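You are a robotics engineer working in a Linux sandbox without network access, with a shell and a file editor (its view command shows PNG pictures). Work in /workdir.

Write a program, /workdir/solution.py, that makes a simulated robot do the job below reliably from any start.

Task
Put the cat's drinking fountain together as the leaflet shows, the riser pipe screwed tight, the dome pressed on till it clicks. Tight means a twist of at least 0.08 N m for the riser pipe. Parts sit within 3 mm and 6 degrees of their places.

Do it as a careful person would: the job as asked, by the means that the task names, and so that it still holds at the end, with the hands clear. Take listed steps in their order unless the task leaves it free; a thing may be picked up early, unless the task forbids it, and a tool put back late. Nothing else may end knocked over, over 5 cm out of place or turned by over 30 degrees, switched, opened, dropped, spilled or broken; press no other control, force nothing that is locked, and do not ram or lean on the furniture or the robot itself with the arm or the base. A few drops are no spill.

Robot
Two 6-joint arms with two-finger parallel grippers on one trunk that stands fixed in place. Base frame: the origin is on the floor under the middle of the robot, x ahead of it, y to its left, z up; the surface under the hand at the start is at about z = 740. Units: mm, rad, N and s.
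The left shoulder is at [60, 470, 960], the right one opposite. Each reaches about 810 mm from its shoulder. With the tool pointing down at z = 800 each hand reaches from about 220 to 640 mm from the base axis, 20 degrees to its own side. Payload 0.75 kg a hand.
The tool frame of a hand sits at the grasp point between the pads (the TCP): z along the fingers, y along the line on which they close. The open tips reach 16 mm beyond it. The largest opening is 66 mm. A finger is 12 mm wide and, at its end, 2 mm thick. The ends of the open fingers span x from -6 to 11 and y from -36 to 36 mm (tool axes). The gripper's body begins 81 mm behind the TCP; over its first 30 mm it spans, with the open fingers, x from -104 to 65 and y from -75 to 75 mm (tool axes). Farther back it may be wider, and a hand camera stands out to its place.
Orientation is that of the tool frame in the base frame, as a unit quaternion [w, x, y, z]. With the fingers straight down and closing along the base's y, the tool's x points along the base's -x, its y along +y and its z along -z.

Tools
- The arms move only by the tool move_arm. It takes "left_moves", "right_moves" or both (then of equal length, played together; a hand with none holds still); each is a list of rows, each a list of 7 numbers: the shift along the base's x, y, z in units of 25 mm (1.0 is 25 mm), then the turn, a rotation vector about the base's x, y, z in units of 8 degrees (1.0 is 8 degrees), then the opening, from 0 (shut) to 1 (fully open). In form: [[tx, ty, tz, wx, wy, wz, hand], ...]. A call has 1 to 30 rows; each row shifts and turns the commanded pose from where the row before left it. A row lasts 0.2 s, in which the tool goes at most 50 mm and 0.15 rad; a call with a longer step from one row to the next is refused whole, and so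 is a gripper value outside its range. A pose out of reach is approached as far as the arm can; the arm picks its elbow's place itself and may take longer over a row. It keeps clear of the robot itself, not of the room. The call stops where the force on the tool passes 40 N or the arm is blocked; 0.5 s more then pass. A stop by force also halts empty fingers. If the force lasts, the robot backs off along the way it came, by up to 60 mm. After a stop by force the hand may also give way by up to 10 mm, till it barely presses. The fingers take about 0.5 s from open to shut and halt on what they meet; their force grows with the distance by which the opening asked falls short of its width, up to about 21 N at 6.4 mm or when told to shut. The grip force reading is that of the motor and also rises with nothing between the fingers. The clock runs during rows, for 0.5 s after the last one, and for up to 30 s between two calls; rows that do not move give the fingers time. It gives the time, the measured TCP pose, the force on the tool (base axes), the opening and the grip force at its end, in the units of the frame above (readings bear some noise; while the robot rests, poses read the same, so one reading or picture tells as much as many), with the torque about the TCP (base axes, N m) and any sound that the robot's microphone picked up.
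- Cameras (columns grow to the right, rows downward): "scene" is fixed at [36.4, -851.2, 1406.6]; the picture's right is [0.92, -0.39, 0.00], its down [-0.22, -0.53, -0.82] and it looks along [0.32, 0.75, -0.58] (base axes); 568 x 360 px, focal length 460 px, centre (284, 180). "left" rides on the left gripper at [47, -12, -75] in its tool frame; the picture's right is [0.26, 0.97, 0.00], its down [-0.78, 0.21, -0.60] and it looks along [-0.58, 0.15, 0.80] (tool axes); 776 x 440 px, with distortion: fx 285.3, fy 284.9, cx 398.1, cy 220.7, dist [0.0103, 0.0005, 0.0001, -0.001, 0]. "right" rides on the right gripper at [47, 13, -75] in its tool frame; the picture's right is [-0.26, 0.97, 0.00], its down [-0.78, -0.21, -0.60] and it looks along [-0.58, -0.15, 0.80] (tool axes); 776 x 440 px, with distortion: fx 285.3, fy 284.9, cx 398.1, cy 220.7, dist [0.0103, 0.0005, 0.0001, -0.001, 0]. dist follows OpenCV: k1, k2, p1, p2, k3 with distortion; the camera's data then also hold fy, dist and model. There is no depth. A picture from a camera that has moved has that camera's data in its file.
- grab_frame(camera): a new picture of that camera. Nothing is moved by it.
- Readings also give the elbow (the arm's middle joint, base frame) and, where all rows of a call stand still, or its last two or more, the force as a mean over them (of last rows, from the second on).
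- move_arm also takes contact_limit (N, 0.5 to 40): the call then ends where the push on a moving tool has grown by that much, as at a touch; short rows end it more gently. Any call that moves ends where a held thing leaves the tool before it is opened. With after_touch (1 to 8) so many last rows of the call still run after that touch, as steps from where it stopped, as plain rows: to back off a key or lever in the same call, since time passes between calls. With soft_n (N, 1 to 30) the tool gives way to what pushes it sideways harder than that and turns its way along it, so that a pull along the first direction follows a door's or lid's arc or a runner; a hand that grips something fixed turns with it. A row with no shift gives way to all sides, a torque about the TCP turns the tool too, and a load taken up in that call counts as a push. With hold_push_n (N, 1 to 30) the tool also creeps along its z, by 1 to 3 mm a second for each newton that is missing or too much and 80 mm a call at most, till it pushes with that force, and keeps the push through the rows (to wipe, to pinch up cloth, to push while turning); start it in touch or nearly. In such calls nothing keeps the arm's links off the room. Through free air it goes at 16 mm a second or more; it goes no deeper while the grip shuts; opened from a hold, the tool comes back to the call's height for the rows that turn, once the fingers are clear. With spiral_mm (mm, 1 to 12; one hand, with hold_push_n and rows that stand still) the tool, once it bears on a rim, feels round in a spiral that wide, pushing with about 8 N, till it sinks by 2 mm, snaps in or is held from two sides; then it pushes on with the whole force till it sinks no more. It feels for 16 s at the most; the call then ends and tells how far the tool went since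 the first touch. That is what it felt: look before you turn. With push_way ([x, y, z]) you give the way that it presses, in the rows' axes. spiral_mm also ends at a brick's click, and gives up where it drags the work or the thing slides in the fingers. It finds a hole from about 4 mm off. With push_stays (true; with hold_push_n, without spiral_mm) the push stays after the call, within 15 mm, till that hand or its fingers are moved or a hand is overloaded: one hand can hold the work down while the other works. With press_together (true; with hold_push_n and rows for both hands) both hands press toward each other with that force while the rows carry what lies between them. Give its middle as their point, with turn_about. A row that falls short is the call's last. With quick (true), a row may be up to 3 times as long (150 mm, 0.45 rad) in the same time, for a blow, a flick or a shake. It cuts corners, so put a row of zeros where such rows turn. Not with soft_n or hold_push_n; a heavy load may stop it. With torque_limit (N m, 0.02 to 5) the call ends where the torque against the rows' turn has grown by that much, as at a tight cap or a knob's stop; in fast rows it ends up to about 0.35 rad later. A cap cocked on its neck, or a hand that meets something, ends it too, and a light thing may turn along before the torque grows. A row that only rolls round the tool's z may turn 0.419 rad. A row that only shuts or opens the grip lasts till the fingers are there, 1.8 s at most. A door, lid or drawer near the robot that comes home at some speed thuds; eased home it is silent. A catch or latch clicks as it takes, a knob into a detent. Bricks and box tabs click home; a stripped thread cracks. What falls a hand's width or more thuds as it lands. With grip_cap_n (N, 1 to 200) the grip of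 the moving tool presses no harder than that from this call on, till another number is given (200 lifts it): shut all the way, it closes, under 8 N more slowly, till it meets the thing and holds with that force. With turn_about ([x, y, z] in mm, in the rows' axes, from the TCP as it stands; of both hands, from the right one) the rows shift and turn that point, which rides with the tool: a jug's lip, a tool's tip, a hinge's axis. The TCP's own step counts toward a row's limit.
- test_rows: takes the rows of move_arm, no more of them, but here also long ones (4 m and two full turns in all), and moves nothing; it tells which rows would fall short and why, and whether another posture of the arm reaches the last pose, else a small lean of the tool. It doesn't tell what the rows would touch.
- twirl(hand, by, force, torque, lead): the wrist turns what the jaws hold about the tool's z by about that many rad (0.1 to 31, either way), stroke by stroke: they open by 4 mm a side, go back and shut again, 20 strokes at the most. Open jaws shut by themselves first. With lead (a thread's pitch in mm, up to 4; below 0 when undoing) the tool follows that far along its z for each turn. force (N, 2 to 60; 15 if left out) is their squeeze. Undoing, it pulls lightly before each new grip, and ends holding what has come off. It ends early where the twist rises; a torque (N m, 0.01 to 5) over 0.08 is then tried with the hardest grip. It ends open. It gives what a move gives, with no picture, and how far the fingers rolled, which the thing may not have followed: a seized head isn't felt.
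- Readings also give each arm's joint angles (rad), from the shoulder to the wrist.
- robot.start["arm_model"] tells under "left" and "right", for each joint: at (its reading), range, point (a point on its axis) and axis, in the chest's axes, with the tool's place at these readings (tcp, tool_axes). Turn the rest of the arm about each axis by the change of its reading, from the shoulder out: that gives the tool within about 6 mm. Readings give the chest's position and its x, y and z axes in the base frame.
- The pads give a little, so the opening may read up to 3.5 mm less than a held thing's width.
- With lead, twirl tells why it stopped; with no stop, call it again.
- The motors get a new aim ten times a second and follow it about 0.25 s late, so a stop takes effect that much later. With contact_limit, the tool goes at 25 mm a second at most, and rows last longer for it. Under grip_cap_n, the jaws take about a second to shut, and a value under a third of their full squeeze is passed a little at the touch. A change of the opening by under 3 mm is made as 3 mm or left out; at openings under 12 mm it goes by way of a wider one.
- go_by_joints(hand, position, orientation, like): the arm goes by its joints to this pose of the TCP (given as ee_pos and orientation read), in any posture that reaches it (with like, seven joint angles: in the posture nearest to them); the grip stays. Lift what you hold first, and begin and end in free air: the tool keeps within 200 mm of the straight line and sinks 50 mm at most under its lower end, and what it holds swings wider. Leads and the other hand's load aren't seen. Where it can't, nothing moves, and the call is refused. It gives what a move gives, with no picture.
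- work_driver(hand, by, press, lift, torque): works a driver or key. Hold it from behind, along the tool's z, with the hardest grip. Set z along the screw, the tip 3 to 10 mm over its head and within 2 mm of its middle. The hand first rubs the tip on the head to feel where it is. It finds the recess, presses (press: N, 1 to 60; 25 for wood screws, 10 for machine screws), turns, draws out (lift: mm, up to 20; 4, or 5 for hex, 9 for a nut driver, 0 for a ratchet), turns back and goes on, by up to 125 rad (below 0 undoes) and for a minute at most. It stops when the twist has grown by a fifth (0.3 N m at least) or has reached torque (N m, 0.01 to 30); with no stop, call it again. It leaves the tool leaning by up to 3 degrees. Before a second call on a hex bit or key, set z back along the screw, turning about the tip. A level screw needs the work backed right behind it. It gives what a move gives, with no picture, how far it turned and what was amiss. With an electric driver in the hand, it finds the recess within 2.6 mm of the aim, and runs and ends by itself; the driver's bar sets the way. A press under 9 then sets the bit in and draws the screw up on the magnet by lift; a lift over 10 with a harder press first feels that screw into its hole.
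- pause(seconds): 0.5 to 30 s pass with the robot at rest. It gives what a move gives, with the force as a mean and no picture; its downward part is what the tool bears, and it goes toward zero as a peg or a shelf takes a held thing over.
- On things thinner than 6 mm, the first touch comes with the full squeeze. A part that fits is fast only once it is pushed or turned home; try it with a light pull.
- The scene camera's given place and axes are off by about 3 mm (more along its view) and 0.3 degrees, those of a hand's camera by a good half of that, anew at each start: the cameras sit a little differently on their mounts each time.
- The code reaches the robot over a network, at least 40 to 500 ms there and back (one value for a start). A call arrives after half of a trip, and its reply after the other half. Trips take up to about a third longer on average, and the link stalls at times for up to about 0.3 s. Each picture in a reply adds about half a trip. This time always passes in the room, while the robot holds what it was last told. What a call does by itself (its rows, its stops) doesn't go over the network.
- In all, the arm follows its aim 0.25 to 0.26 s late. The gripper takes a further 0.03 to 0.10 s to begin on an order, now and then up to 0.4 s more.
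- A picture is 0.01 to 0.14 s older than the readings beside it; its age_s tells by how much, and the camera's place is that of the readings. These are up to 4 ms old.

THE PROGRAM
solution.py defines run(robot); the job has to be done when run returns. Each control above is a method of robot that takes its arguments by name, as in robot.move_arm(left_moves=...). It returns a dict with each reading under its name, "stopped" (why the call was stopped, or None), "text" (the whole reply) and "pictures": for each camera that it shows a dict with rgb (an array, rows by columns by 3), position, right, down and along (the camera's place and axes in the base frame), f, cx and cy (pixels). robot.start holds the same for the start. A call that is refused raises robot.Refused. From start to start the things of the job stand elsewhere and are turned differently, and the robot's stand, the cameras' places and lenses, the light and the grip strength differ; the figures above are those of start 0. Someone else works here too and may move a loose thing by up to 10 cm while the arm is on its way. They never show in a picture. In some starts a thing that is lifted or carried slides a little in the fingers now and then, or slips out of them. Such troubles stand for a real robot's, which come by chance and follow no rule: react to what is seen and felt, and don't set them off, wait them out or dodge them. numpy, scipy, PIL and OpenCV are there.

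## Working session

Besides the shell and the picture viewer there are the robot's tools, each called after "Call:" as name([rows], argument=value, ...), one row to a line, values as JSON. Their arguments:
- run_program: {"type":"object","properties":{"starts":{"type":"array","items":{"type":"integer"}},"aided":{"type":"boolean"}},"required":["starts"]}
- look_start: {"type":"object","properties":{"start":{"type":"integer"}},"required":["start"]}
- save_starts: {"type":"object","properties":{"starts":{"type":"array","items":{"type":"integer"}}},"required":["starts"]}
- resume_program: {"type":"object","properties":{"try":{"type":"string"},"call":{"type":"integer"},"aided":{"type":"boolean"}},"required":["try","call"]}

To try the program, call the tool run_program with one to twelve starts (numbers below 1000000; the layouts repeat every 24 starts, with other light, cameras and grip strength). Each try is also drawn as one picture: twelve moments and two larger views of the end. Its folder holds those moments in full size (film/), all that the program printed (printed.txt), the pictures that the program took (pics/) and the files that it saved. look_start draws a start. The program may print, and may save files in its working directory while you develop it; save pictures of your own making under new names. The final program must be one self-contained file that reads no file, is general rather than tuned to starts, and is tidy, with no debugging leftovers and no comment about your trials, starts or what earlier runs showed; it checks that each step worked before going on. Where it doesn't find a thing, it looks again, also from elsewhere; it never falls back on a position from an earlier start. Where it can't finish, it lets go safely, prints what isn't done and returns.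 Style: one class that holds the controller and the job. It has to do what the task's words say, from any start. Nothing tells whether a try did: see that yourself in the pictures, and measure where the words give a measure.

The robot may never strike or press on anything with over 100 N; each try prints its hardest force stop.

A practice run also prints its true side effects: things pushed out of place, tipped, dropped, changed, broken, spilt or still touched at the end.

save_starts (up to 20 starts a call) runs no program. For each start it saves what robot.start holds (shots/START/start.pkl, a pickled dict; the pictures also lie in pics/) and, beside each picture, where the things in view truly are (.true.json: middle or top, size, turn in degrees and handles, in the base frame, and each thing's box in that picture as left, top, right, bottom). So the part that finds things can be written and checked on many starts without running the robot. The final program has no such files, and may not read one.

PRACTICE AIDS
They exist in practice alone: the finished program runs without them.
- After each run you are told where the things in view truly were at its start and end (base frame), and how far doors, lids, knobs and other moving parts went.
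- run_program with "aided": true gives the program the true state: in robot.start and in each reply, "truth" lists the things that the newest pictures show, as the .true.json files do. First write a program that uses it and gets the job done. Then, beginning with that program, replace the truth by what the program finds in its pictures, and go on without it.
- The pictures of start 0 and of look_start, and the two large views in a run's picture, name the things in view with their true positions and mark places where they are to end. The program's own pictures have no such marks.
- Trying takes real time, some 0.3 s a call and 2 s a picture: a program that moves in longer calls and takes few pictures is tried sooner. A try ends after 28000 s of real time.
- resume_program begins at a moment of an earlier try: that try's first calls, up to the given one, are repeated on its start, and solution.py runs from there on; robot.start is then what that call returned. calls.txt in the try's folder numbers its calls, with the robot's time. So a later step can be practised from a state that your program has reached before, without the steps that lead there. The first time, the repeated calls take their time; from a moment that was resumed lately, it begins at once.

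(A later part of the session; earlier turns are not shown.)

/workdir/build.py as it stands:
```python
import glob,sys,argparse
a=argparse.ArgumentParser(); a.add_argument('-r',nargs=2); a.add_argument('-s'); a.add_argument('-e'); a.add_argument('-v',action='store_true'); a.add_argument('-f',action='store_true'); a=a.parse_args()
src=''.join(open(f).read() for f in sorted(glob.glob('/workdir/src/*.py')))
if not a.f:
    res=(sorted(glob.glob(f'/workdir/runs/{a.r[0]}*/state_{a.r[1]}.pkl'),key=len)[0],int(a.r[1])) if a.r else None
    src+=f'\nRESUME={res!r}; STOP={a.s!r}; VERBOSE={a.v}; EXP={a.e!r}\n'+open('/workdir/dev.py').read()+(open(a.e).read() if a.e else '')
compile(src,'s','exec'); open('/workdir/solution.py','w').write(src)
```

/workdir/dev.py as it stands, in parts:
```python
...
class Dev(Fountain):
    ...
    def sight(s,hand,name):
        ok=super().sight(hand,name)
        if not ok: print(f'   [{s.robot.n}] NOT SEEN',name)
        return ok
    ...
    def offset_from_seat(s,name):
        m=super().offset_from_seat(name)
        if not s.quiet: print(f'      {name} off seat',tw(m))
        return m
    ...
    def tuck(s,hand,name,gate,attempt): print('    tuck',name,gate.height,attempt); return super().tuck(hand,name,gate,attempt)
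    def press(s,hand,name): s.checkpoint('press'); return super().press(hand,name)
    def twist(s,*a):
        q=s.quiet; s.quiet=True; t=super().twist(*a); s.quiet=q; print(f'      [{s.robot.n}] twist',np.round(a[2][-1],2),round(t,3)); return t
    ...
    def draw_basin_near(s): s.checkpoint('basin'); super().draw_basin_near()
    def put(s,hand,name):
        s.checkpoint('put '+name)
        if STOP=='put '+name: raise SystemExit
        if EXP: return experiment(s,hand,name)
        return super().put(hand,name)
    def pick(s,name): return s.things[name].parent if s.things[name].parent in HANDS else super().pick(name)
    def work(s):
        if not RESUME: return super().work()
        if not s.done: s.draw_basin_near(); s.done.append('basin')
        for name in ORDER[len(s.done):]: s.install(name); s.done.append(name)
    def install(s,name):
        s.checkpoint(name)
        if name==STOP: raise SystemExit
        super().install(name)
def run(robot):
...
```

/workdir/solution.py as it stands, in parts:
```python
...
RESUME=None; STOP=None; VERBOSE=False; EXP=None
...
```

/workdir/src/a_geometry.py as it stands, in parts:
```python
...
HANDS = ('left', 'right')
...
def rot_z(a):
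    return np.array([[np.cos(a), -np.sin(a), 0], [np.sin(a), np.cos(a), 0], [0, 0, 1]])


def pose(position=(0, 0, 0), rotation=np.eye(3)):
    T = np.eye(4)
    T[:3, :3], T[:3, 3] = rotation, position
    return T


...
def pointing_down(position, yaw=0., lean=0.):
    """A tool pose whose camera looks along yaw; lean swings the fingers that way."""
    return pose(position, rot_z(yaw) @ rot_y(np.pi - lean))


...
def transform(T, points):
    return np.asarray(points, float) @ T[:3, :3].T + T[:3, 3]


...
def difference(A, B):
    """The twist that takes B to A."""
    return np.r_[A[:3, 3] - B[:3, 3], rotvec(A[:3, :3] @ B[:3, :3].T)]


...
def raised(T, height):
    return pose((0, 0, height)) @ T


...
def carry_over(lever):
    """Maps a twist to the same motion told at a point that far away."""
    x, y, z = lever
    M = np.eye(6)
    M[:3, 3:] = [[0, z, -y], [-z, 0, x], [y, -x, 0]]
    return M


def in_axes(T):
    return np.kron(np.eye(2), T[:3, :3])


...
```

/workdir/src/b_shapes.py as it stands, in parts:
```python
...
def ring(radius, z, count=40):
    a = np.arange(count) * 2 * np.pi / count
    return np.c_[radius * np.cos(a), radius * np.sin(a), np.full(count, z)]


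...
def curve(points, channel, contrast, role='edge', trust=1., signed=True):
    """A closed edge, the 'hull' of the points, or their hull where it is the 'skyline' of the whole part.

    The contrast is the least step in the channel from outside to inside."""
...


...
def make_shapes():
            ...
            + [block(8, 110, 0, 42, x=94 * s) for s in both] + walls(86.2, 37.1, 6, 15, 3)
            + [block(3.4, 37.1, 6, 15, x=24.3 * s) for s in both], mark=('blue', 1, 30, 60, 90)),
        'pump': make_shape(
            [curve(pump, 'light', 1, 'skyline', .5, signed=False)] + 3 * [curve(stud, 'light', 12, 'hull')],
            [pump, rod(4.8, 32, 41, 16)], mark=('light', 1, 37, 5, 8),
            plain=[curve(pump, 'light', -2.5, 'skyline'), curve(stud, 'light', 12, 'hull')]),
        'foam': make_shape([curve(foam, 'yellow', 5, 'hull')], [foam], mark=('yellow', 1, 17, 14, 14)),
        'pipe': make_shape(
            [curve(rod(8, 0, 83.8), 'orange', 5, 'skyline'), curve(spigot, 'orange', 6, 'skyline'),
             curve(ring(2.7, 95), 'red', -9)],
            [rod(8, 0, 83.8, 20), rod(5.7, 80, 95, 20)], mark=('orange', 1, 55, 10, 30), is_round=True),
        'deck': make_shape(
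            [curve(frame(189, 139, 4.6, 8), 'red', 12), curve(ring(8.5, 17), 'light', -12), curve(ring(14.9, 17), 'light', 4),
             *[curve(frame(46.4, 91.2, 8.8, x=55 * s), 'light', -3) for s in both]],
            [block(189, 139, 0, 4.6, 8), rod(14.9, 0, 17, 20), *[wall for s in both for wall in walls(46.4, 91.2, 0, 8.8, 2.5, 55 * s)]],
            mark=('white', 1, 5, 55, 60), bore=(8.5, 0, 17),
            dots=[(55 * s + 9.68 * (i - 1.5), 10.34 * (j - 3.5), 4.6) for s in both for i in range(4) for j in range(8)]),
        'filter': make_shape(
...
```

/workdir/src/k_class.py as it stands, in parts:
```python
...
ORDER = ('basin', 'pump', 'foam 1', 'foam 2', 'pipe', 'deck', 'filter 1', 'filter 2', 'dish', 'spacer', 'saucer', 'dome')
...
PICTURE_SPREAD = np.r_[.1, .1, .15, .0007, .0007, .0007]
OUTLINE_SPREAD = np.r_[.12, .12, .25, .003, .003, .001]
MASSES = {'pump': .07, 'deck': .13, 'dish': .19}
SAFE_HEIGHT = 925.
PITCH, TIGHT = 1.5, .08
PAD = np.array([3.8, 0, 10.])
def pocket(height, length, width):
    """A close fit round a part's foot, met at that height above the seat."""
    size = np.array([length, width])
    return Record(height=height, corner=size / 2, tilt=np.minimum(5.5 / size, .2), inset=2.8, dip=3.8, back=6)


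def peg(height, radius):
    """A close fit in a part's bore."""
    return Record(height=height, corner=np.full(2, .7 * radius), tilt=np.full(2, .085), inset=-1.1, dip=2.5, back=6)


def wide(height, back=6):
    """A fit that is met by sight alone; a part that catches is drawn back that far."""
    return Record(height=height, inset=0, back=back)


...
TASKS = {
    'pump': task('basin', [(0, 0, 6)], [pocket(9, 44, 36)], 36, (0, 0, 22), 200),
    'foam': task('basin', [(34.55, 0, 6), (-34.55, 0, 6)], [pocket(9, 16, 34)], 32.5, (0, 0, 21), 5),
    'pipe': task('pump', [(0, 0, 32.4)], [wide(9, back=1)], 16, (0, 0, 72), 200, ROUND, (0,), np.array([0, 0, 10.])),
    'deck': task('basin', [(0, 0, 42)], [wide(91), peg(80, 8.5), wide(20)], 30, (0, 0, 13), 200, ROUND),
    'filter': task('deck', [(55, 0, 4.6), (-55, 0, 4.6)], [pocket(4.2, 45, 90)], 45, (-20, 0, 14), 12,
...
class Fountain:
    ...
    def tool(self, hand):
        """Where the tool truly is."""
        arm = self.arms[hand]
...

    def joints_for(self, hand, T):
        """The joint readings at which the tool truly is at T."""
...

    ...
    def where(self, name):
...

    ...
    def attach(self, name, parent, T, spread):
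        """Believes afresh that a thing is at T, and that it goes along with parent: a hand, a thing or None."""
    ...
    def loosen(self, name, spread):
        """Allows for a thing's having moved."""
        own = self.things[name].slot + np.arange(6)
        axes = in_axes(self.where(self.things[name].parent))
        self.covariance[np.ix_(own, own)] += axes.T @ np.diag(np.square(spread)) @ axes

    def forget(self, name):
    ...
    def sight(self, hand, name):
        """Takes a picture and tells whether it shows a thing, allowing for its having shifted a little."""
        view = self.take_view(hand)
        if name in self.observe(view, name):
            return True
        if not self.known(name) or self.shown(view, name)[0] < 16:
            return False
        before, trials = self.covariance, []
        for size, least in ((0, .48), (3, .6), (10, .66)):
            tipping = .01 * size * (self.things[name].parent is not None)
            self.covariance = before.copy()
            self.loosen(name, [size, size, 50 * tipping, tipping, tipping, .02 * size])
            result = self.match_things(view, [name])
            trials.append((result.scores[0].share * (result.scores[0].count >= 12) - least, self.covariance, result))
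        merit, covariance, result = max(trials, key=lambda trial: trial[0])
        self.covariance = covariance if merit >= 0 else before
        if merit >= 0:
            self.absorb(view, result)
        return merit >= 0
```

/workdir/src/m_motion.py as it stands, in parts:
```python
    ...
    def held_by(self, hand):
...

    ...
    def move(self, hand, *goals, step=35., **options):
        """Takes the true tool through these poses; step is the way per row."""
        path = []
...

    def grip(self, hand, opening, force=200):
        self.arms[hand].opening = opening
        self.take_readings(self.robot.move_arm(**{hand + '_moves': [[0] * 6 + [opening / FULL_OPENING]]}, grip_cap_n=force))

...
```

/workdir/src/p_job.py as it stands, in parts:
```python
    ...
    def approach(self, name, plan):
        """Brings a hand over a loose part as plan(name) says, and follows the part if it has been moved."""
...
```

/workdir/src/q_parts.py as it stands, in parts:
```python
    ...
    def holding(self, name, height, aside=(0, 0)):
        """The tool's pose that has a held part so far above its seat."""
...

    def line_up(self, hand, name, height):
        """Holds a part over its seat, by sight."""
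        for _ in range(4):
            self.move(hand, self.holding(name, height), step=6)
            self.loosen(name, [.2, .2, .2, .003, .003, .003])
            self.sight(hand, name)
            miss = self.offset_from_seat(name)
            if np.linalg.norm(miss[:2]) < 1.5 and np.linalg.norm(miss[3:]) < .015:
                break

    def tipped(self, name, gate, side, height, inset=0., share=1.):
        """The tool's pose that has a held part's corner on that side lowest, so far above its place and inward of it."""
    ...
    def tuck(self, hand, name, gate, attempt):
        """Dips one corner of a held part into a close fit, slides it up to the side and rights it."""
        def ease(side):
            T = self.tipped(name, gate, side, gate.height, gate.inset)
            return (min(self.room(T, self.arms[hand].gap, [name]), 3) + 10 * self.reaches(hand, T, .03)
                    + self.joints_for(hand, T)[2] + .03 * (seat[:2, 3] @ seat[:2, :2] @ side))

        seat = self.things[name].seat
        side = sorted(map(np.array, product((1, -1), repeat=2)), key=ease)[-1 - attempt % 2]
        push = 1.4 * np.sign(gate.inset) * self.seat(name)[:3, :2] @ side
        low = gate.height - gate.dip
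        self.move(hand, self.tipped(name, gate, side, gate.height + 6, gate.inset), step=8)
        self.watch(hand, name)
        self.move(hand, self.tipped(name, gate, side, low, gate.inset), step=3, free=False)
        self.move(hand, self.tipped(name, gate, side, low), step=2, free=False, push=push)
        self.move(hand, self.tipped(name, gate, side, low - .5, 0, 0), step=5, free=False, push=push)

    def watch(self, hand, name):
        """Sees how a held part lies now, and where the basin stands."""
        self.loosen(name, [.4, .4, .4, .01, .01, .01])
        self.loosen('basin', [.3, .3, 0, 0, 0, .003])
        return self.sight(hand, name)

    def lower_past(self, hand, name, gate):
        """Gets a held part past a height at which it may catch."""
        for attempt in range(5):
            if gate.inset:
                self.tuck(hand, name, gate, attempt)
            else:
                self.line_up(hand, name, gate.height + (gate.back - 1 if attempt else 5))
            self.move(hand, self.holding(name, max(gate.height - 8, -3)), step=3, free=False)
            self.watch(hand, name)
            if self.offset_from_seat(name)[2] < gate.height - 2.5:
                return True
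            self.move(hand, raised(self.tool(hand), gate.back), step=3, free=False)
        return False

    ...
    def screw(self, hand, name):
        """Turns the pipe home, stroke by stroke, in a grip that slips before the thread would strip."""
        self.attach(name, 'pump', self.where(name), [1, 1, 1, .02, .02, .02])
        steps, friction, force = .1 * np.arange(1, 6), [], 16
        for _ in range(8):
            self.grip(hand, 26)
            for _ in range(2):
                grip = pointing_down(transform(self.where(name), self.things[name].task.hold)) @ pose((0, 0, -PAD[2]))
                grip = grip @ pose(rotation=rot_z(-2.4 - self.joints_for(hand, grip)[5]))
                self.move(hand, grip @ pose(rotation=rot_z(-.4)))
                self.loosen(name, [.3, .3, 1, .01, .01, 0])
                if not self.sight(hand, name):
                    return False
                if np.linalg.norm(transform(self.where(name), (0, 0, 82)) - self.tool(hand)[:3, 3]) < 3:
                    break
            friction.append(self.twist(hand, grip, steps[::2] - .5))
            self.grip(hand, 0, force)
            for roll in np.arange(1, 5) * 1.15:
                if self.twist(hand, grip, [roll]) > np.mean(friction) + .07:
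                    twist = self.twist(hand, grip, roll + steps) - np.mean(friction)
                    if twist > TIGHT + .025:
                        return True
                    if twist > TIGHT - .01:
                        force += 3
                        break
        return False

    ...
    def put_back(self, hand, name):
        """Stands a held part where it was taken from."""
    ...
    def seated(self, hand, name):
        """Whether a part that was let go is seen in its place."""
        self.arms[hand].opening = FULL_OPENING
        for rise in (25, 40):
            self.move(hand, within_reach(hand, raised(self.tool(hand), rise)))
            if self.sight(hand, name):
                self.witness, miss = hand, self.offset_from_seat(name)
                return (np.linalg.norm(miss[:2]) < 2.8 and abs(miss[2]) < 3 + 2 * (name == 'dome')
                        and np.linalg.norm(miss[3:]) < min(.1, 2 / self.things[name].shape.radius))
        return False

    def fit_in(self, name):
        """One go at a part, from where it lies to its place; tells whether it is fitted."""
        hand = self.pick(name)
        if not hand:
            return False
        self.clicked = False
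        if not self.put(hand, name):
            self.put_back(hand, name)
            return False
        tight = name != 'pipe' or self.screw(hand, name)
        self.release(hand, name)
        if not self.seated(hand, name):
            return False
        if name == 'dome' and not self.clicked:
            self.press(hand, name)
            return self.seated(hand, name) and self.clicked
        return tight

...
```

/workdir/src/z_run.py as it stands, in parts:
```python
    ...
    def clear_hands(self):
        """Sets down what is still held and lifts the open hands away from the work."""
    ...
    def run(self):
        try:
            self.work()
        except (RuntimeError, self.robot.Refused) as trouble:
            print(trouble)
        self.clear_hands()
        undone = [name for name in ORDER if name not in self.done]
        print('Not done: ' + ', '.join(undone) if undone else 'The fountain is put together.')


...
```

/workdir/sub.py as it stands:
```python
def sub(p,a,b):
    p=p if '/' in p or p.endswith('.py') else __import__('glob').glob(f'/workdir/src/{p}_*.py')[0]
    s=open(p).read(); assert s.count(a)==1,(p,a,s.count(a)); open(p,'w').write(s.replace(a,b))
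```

```bash
cd /workdir; cp -r src old/src_033; cat > ed1.py <<'E'
from sub import sub
# 1 pivot about pads
sub('k','''        """Allows for a thing's having moved."""
        own = self.things[name].slot + np.arange(6)
        axes = in_axes(self.where(self.things[name].parent))
        self.covariance[np.ix_(own, own)] += axes.T @ np.diag(np.square(spread)) @ axes
''','''        """Allows for a thing's having moved; what is held moves about the pads, in the tool's axes."""
        thing = self.things[name]
        own = thing.slot + np.arange(6)
        rates = carry_over(thing.offset[:3, 3] - PAD) if thing.parent in HANDS else in_axes(self.where(thing.parent)).T
        self.covariance[np.ix_(own, own)] += rates @ np.diag(np.square(spread)) @ rates.T
''')
sub('k','''OUTLINE_SPREAD = ''','''SLIP_SPREAD = np.r_[.4, .25, .4, .007, .025, .007]
OUTLINE_SPREAD = ''')
sub('k','''            self.loosen(name, [size, size, 50 * tipping, tipping, tipping, .02 * size])
''','''            self.loosen(name, size * SLIP_SPREAD if self.things[name].parent in HANDS
                        else [size, size, 50 * tipping, tipping, tipping, .02 * size])
''')
sub('b','''curve(spigot, 'orange', 6, 'skyline'),
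             curve(ring(2.7, 95), 'red', -9)],''','''curve(spigot, 'orange', 6, 'skyline'),
             curve(ring(8, 0), 'orange', 5), curve(ring(2.7, 95), 'red', -9)],''')
sub('q','''            self.loosen(name, [.2, .2, .2, .003, .003, .003])
''','''            self.loosen(name, .6 * SLIP_SPREAD)
''')
sub('q','''        self.loosen(name, [.4, .4, .4, .01, .01, .01])
''','''        self.loosen(name, SLIP_SPREAD)
''')
# gates
sub('k','''    return Record(height=height, corner=size / 2, tilt=np.minimum(5.5 / size, .2), inset=2.8, dip=3.8, back=6)''',
'''    return Record(height=height, past=max(height - 2.5, 2.2), corner=size / 2, tilt=np.minimum(5.5 / size, .2),
                  inset=min(size.min() / 5.5, 4.2), dip=3.8, back=6)''')
sub('k','''    return Record(height=height, corner=np.full(2, .7 * radius), tilt=np.full(2, .085), inset=-1.1, dip=2.5, back=6)''',
'''    return Record(height=height, past=height - 2.5, corner=np.full(2, .7 * radius), tilt=np.full(2, .085),
                  inset=-1.1, dip=2.5, back=6)''')
sub('k','''def wide(height, back=6):
    """A fit that is met by sight alone; a part that catches is drawn back that far."""
    return Record(height=height, inset=0, back=back)''','''def wide(height, depth=2.5, back=6):
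    """A fit that is met by sight alone and passed at that depth; a part that catches is drawn back that far."""
    return Record(height=height, past=height - depth, inset=0, back=back)''')
sub('k','[wide(9, back=1)]','[wide(9, 4, 1)]')
sub('q','''< gate.height - 2.5:''','''< gate.past:''')
# settle
sub('m','''    def grip(self, hand''','''    def settle(self, hand, goal):
        """Goes to a pose in free air, and again till it is met closely."""
        for _ in range(3):
            if not self.move(hand, goal, step=6):
                return False
            if np.abs(difference(self.tool(hand), goal)[:3]).max() < 1.3:
                break
        return True

    def grip(self, hand''')
sub('p','''        if not self.sight(hand, name):
            return False
        for _ in range(3):
            goal = self.where(name) @ way.grip
            if not self.move(hand, goal, step=6):
                return False
            if np.abs(difference(self.tool(hand), goal)[:3]).max() < 1.3:
                break
''','''        if not (self.sight(hand, name) and self.settle(hand, self.where(name) @ way.grip)):
            return False
''')
sub('q','''        self.move(hand, self.tipped(name, gate, side, gate.height + 6, gate.inset), step=8)
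''','''        self.settle(hand, self.tipped(name, gate, side, gate.height + 6, gate.inset))
''')
# screw
s=open('src/q_parts.py').read()
a=s.index('    def twist('); b=s.index('    def press(')
s=s[:a]+'''    def twist(self, hand, grip, rolls, load=0.):
        """Rolls the hand on to these angles from a pose, bearing down; gives the mean of the twist read at each."""
        readings = []
        for roll in rolls:
            goal = raised(grip, -roll * PITCH / 6.28 - .6 * load) @ pose(rotation=rot_z(roll))
            self.move(hand, goal, step=20, free=False, push=(0, 0, -load))
            readings.append(-self.tool(hand)[:3, 2] @ self.reply[hand + '_wrist_torque'])
        return np.mean(readings)

    def wind_back(self, hand):
        """Brings the open fingers round the pipe with the wrist turned back; gives the pose at which to grip."""
        self.grip(hand, 26)
        for _ in range(2):
            grip = pointing_down(transform(self.where('pipe'), TASKS['pipe'].hold)) @ pose((0, 0, -PAD[2]))
            grip = grip @ pose(rotation=rot_z(-2.4 - self.joints_for(hand, grip)[5]))
            self.move(hand, grip @ pose(rotation=rot_z(-.4)))
            self.loosen('pipe', [.3, .3, 1, .01, .01, 0])
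            if not self.sight(hand, 'pipe'):
                return None
            if np.linalg.norm(transform(self.where('pipe'), (0, 0, 82)) - self.tool(hand)[:3, 3]) < 3:
                break
        return grip

    def screw(self, hand):
        """Turns the pipe home, stroke by stroke, in a grip that slips before the thread would strip."""
        if self.held_by(hand):
            self.twist(hand, self.holding('pipe', 3), [1, 2], BEARING)
        self.attach('pipe', 'pump', self.where('pipe'), [1, 1, 1, .02, .02, .02])
        steps, friction, force = .1 * np.arange(1, 6), [], 16
        for _ in range(8):
            grip = self.wind_back(hand)
            if grip is None:
                return False
            friction.append(self.twist(hand, grip, steps[::2] - .5))
            self.grip(hand, 0, force)
            axis = transform(self.where('basin'), (0, 0, 120))[:2]
            grip[:3, 3] = *(axis + np.clip(grip[:2, 3] - axis, -1, 1)), self.tool(hand)[2, 3]
            for roll in np.arange(1, 5) * 1.15:
                if self.twist(hand, grip, [roll], BEARING) > np.mean(friction) + .07:
                    twist = self.twist(hand, grip, roll + steps, BEARING) - np.mean(friction)
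                    if twist > TIGHT + .025:
                        return True
                    if twist > TIGHT - .01:
                        force += 3
                        break
        return False

'''+s[b:]
open('src/q_parts.py','w').write(s)
sub('k','PITCH, TIGHT = 1.5, .08','PITCH, TIGHT, BEARING = 1.5, .08, 2.5')
sub('q','''                self.witness, miss = hand, self.offset_from_seat(name)
                return (np.linalg.norm(miss[:2]) < 2.8 and abs(miss[2]) < 3 + 2 * (name == 'dome')
                        and np.linalg.norm(miss[3:]) < min(.1, 2 / self.things[name].shape.radius))
        return False
''','''                thing, miss, self.witness = self.things[name], self.offset_from_seat(name), hand
                if (np.linalg.norm(miss[:2]) < 2.8 and -6 < miss[2] < 3 + 2 * (name == 'dome')
                        and np.linalg.norm(miss[3:]) < min(.1, 2 / thing.shape.radius)):
                    self.attach(name, thing.parent, raised(self.where(name), -miss[2]), [.7, .7, .2, .01, .01, .01])
                    return True
                self.loosen(name, [1, 1, 1, .02, .02, .02])
        return False
''')
sub('q','''        hand = self.pick(name)
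        if not hand:
            return False
        self.clicked = False
        if not self.put(hand, name):
            self.put_back(hand, name)
            return False
        tight = name != 'pipe' or self.screw(hand, name)
''','''        if name == 'pipe' and self.things[name].parent == 'pump' and np.abs(self.offset_from_seat(name)[:3]).max() < 6:
            hand = self.approach(name, self.plan_grip).hand
        else:
            hand = self.pick(name)
            if not hand:
                return False
            self.clicked = False
            if not self.put(hand, name):
                self.put_back(hand, name)
                return False
        tight = name != 'pipe' or self.screw(hand)
''')
sub('z','''        except (RuntimeError, self.robot.Refused) as trouble:
            print(trouble)
        self.clear_hands()''','''        except Exception as trouble:
            print(trouble)
        self.clear_hands()''')
sub('dev.py','''    def work(s):
        if not RESUME: return super().work()
        if not s.done: s.draw_basin_near(); s.done.append('basin')
        for name in ORDER[len(s.done):]: s.install(name); s.done.append(name)
''','''    def work(s):
        try:
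            if not RESUME: return super().work()
            if not s.done: s.draw_basin_near(); s.done.append('basin')
            for name in ORDER[len(s.done):]: s.install(name); s.done.append(name)
        except RuntimeError: raise
        except Exception: traceback.print_exc(file=__import__('sys').stdout); raise
''')
E
python ed1.py && python build.py -r 033_start10 121 -s deck; awk '/=== put pipe/{f=1} /=== deck/{f=0} f' runs/033_start10/log.txt | cut -c1-175 | sed -E 's/ cam \[.*//' | head -40
```

```text
=== put pipe at call 121, t 244.5
   [122] right at [309.  -10.3 891.1] miss [-1.5 -1.6 -0.2  0.1  0.3  0.2] gap 14.8 F [0.5, 1.5, 3.3] t 250.1 
   [123] right saw basin:129/0.90 filter 1:72/0.96 filter 2:47/0.87 pipe:60/0.88 foam 2:24/1.00 pump:29/0.97 S 6
   [124] right at [309.  -12.1 874.4] miss [-1.8 -3.3 -1.7 -0.4  0.2  0.3] gap 14.8 F [-0.3, -3.1, 1.4] t 252.6 
   [125] right saw basin:126/0.86 filter 1:75/0.96 filter 2:46/0.85 pipe:59/0.88 foam 2:26/1.00 pump:16/0.81 S 1
      pipe off seat [-1.9 -4.3 12.5 -0.5  0.2  0.2]
   [126] right at [309.1 -10.8 874.8] miss [-1.7 -2.  -1.5 -0.2  0.2  0. ] gap 14.8 F [-4.4, -7.3, 0.1] t 254.6 
   [127] right saw basin:128/0.87 filter 1:74/0.96 filter 2:46/0.87 pipe:60/0.90 foam 2:27/1.00 pump:18/0.89 S 1
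      pipe off seat [-1.9 -2.3 12.9 -0.2  0.2 -0.1]
   [128] right at [310.   -9.5 875.3] miss [-0.7 -0.7 -0.9 -0.   0.1 -0.1] gap 14.8 F [-4.9, -8.7, -0.5] t 256.6 
   [129] right saw basin:128/0.88 filter 1:74/0.96 filter 2:46/0.85 pipe:60/0.90 foam 2:27/1.00 pump:19/0.95 S 0
      pipe off seat [-0.8 -1.1 13.2 -0.1  0.1 -0.1]
   [130] right at [310.6  -9.  869.6] miss [-0.2 -0.2  6.4  0.3 -0.1 -0.2] gap 14.8 F [-0.5, -0.3, 11.0] t 259.5 
   [131] right saw basin:122/0.89 filter 1:75/0.96 filter 2:46/0.85 pipe:58/0.83 foam 2:27/1.00 pump:21/0.90 S 7
      pipe off seat [ 0.5  0.1  7.4 -0.4 -0.3 -0.2]
   [132] right at [310.1  -9.1 869.8] miss [-0.4 -0.2 -0.9 -0.1  0.1 -0. ] gap 14.5 F [0.6, 1.5, -1.2] t 261.7 
   [133] right at [309.4 -10.4 869.9] miss [-1.1 -0.9 -1.4 -0.3  0.  -0.1] gap 14.5 F [5.4, 9.9, -1.1] t 263.2 
   [134] right saw basin:126/0.85 filter 1:73/0.95 filter 2:46/0.87 pipe:61/0.82 foam 2:27/1.00 pump:20/1.00 S 3
      pipe off seat [-1.  -1.8  7.4 -0.6  0.1 -0.1]
   [135] right at [308.4 -10.5 870. ] miss [-2.  -0.9 -1.4 -0.2  0.3  0.4] gap 14.5 F [3.3, 7.5, -1.1] t 265.4 
   [136] right saw basin:127/0.85 filter 1:75/0.95 filter 2:50/0.84 pipe:61/0.82 foam 2:28/0.96 pump:20/0.90 S 1
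      pipe off seat [-2.3 -1.5  7.5 -0.4  0.4  0.4]
   [137] right at [309.7  -8.9 870.9] miss [-0.6  0.8 -0.6  0.2  0.2  0.3] gap 14.5 F [1.1, 2.2, -2.6] t 267.6 
   [138] right saw basin:137/0.80 filter 1:75/0.95 filter 2:49/0.84 pipe:61/0.80 foam 2:28/0.96 pump:22/1.00 S 1
      pipe off seat [-0.8  1.1  8.3  0.1  0.1  0.3]
   [139] right at [310.4  -8.2 869.7] miss [ 0.2  1.6  6.1  0.6 -0.2  0.2] gap 14.5 F [0.7, 2.5, 9.6] t 270.2 
   [140] right saw basin:133/0.83 filter 1:74/0.96 filter 2:48/0.83 pipe:59/0.81 foam 2:39/0.97 pump:24/0.88 S 3
      pipe off seat [ 0.   2.1  7.1 -0.1 -0.   0.3]
   [141] right at [309.5  -8.8 869.9] miss [-0.7 -0.8 -0.8 -0.3  0.2  0. ] gap 14.5 F [-1.5, -0.1, -2.7] t 272.2 
   [142] right at [309.8 -10.3 869.7] miss [-0.5 -0.2 -1.9 -0.2  0.   0.2] gap 14.5 F [4.4, 10.2, -1.4] t 273.7 
   [143] right saw basin:138/0.80 filter 1:74/0.96 filter 2:46/0.85 pipe:61/0.87 foam 2:28/0.96 pump:21/0.95 S 2
      pipe off seat [-0.7 -1.   7.3 -0.5  0.2  0.2]
   [144] right at [311.3  -8.3 869.4] miss [ 1.1  1.8  5.9  0.6 -0.3  0. ] gap 14.5 F [1.9, 3.4, 8.6] t 276.2 
   [145] right saw basin:133/0.83 filter 1:72/0.96 pipe:59/0.80 foam 2:28/0.96 pump:27/0.81 S 5
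      pipe off seat [ 1.3  2.1  6.9 -0.4  0.1  0.2]
   [146] right at [310.4  -9.6 869.7] miss [-0.9 -1.3 -0.7 -0.4  0.2 -0.1] gap 14.5 F [-1.3, -2.8, -2.6] t 278.3 
   [147] right at [309.6 -11.1 870. ] miss [-0.2 -0.3 -1.4 -0.3  0.   0.1] gap 14.5 F [5.1, 9.4, -0.9] t 279.8 
   [148] right saw basin:138/0.81 filter 1:71/0.93 pipe:62/0.76 foam 2:28/0.96 pump:22/0.95 S 3
      pipe off seat [-0.5 -1.4  7.6 -0.8  0.2  0.2]
   [149] right at [310.7  -9.7 869.4] miss [ 0.9  1.2  6.   0.5 -0.3 -0. ] gap 14.5 F [3.1, 5.7, 6.4] t 282.3 
```

Call:
resume_program(try="033_start10", call=121, aided=true)

```text
start 10: the program ran to its end; ended at 529 s after 145 calls; force stops 0; side effects: none; picture: runs/034_start10/film.png
truly, at the start (base frame, mm): fountain basin middle [559.0, -69.0, 771.0], turned 107.0 degrees; water pump middle [485.0, 124.0, 764.0], turned -82.0 degrees; foam block middle [280.0, 159.0, 755.0], turned 71.0 degrees; foam block middle [417.0, 107.0, 759.0], turned -84.0 degrees; filter deck middle [603.0, 207.0, 752.0], turned -90.0 degrees; carbon filter middle [452.0, 300.0, 751.0], turned -93.0 degrees; carbon filter middle [452.0, 223.0, 751.0], turned -87.0 degrees; drinking dish middle [600.0, -373.0, 757.0], turned -90.0 degrees; spacer middle [481.0, -391.0, 755.0], turned 57.0 degrees; cascade saucer middle [448.0, -301.0, 753.0], turned -90.0 degrees; riser pipe middle [423.0, -395.0, 791.0], turned -90.0 degrees; bubbler dome middle [445.0, -465.0, 755.0], turned -90.0 degrees; filter tray middle [535.0, 207.0, 745.0], turned -90.0 degrees; dish tray middle [535.0, -373.0, 749.0], turned -90.0 degrees
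truly, at the end (base frame, mm): fountain basin middle [317.0, -9.0, 771.0], turned 83.0 degrees; water pump middle [317.0, -9.0, 766.0], turned -99.0 degrees; foam block middle [312.0, -43.0, 761.0], turned 83.0 degrees; foam block middle [322.0, 25.0, 761.0], turned -97.0 degrees; filter deck middle [603.0, 209.0, 752.0], turned -91.0 degrees; carbon filter middle [454.0, 305.0, 751.0], turned -94.0 degrees; carbon filter middle [452.0, 228.0, 751.0], turned -88.0 degrees; drinking dish middle [600.0, -373.0, 757.0], turned -90.0 degrees; spacer middle [481.0, -391.0, 755.0], turned 57.0 degrees; cascade saucer middle [448.0, -301.0, 753.0], turned -90.0 degrees; bubbler dome middle [445.0, -465.0, 755.0], turned -90.0 degrees; dish tray middle [535.0, -373.0, 749.0], turned -90.0 degrees; filter tray middle [535.0, 211.0, 745.0], turned -91.0 degrees
done up to ['foam 2']
```

```bash
cd /workdir; cat runs/034_start10/log.txt | cut -c1-165 | sed -E 's/ cam \[.*//' | grep -v " at \[" | head -70
```

```text
=== pipe at call 121, t 244.7
=== put pipe at call 121, t 244.7
   [123] right saw basin:130/0.88 filter 1:73/0.96 filter 2:46/0.89 pipe:71/0.94 foam 2:24/1.00 pump:29/0.93 S 4
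   [125] right saw basin:121/0.90 filter 1:76/0.96 filter 2:47/0.85 pipe:71/0.86 foam 2:27/0.96 S 4
      pipe off seat [-1.3 -4.6 11.  -1.1  0.6  0.2]
   [127] right saw basin:125/0.89 filter 1:75/0.97 filter 2:46/0.85 pipe:71/0.93 foam 2:27/1.00 pump:18/0.89 S 1
      pipe off seat [-0.  -1.4 11.8 -0.4  0.2 -0.1]
   [129] right saw basin:125/0.87 filter 1:75/0.97 pipe:73/0.93 foam 2:28/1.00 pump:20/0.85 S 1
      pipe off seat [ 0.4  0.2  2.6 -0.5  0.2 -0. ]
      [131] twist 2 0.111
   [132] right grip 26 gap 25.8 0.1
   [135] right saw basin:156/0.79 pipe:97/0.98 foam 1:34/1.00 pump:18/0.83 S 11
   [137] right saw basin:155/0.79 pipe:99/0.98 foam 1:24/1.00 pump:21/0.76 S 2
      [140] twist 0.0 0.063
   [141] right grip 0 gap 15.0 14.9
      [142] twist 1.15 0.12
      [143] twist 2.3 0.11
      [144] twist 3.45 0.129
      [145] twist 4.6 0.111
   [146] right grip 26 gap 25.8 0.0
   [149] right saw basin:157/0.80 pipe:90/0.98 foam 1:34/1.00 pump:17/0.88 S 4
   [151] right saw basin:154/0.80 pipe:97/0.99 foam 1:24/1.00 pump:22/0.91 S 2
      [154] twist 0.0 0.087
   [155] right grip 0 gap 14.8 14.7
      [156] twist 1.15 0.111
      [157] twist 2.3 0.139
      [158] twist 3.45 0.159
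      [163] twist 3.95 0.108
      [164] twist 4.6 0.1
   [165] right grip 26 gap 26.0 0.1
   [168] right saw basin:154/0.84 pipe:75/0.97 foam 1:34/1.00 pump:18/1.00 S 4
      [171] twist 0.0 0.03
   [172] right grip 0 gap 15.0 14.9
      [173] twist 1.15 0.08
      [174] twist 2.3 0.08
      [175] twist 3.45 0.109
      [176] twist 4.6 0.13
   [177] right grip 26 gap 26.0 0.0
   [180] right saw basin:154/0.84 pipe:75/0.96 foam 1:24/1.00 pump:20/0.95 S 4
      [183] twist 0.0 0.017
   [184] right grip 0 gap 15.0 13.8
      [185] twist 1.15 0.16
      [190] twist 1.65 0.193
   [191] right grip 23 gap 23.0 0.1
   [194] right saw basin:173/0.88 filter 1:29/0.83 filter 2:43/0.74 pipe:42/0.88 foam 2:20/1.00 pump:29/0.97 S 2
      pipe off seat [  -0.1    0.5   -1.    -1.1    0.3 -114.2]
   [196] right saw basin:165/0.89 deck:28/1.00 filter 1:30/0.83 filter 2:45/0.93 pipe:35/0.91 foam 2:18/1.00 pump:25/1.00 S 5
      pipe off seat [  -0.2    0.3   -1.1   -1.2    0.1 -114.1]
      pipe off seat [  -0.2    0.3   -1.1   -1.2    0.1 -114.1]
   plan pipe right cost 18 lean 0.0 seat [ 0.   0.  32.4] 0.52 room 50.9 54.7
   [198] right saw basin:167/0.83 deck:279/0.85 filter 1:84/0.89 filter 2:73/0.82 pipe:46/0.76 foam 2:30/0.87 pump:18/1.00 S 2
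   [199] right grip 26 gap 25.8 0.1
   [201] right saw basin:153/0.84 pipe:77/0.94 foam 1:24/1.00 pump:23/0.91 S 4
   [203] right saw basin:153/0.86 pipe:77/0.97 foam 1:35/1.00 pump:20/0.90 S 1
      [206] twist 0.0 0.013
   [207] right grip 0 gap 15.0 14.6
      [208] twist 1.15 0.169
      [213] twist 1.65 0.21
   [214] right grip 23 gap 23.0 0.1
   [217] right saw basin:173/0.88 filter 1:33/0.82 filter 2:48/0.75 pipe:43/0.95 foam 2:21/1.00 pump:30/0.90 S 1
      pipe off seat [  -0.1    0.6   -1.4   -1.1    0.3 -114. ]
   [219] right saw basin:168/0.87 deck:24/0.96 filter 1:35/0.86 filter 2:49/0.78 pipe:37/0.95 foam 1:15/1.00 foam 2:18/1.00 pump:26/0.96 S 4
      pipe off seat [  -0.2    0.3   -1.5   -1.3    0.  -114. ]
      pipe off seat [  -0.2    0.3   -1.5   -1.3    0.  -114. ]
   plan pipe right cost 18 lean 0.0 seat [ 0.   0.  32.4] 0.52 room 50.7 54.7
   [221] right saw basin:171/0.84 deck:285/0.87 filter 1:86/0.92 filter 2:73/0.78 pipe:49/0.88 foam 2:31/0.87 pump:19/0.79 S 4
   [222] right grip 26 gap 26.0 0.0
   [224] right saw basin:158/0.80 pipe:79/0.95 foam 1:24/1.00 pump:20/0.90 S 3
      [227] twist 0.0 0.057
   [228] right grip 0 gap 15.0 15.1
```

```bash
cd /workdir; cat > ed1.py <<'E'
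from sub import sub
sub('q','''        """Turns the pipe home, stroke by stroke, in a grip that slips before the thread would strip."""
        if self.held_by(hand):
            self.twist(hand, self.holding('pipe', 3), [1, 2], BEARING)
        self.attach('pipe', 'pump', self.where('pipe'), [1, 1, 1, .02, .02, .02])
        steps, friction, force = .1 * np.arange(1, 6), [], 16
        for _ in range(8):
''','''        """Turns the pipe till two strokes have found it tight, in a grip that slips before the thread would strip."""
        pipe = self.where('pipe')
        if self.held_by(hand):
            self.twist(hand, self.holding('pipe', 3), [1, 2], BEARING)
        self.attach('pipe', 'pump', pipe, [1, 1, 1, .02, .02, .02])
        steps, friction, force, tight = .1 * np.arange(1, 6), [], 16, 0
        for _ in range(10):
''')
sub('q','''                    if twist > TIGHT + .025:
                        return True
                    if twist > TIGHT - .01:
                        force += 3
                        break
        return False
''','''                    tight += twist > TIGHT + .025
                    if twist > TIGHT:
                        force += 2
                        break
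            if tight == 2:
                return True
        return False
''')
E
python ed1.py && python build.py
```

```text
(no output)
```

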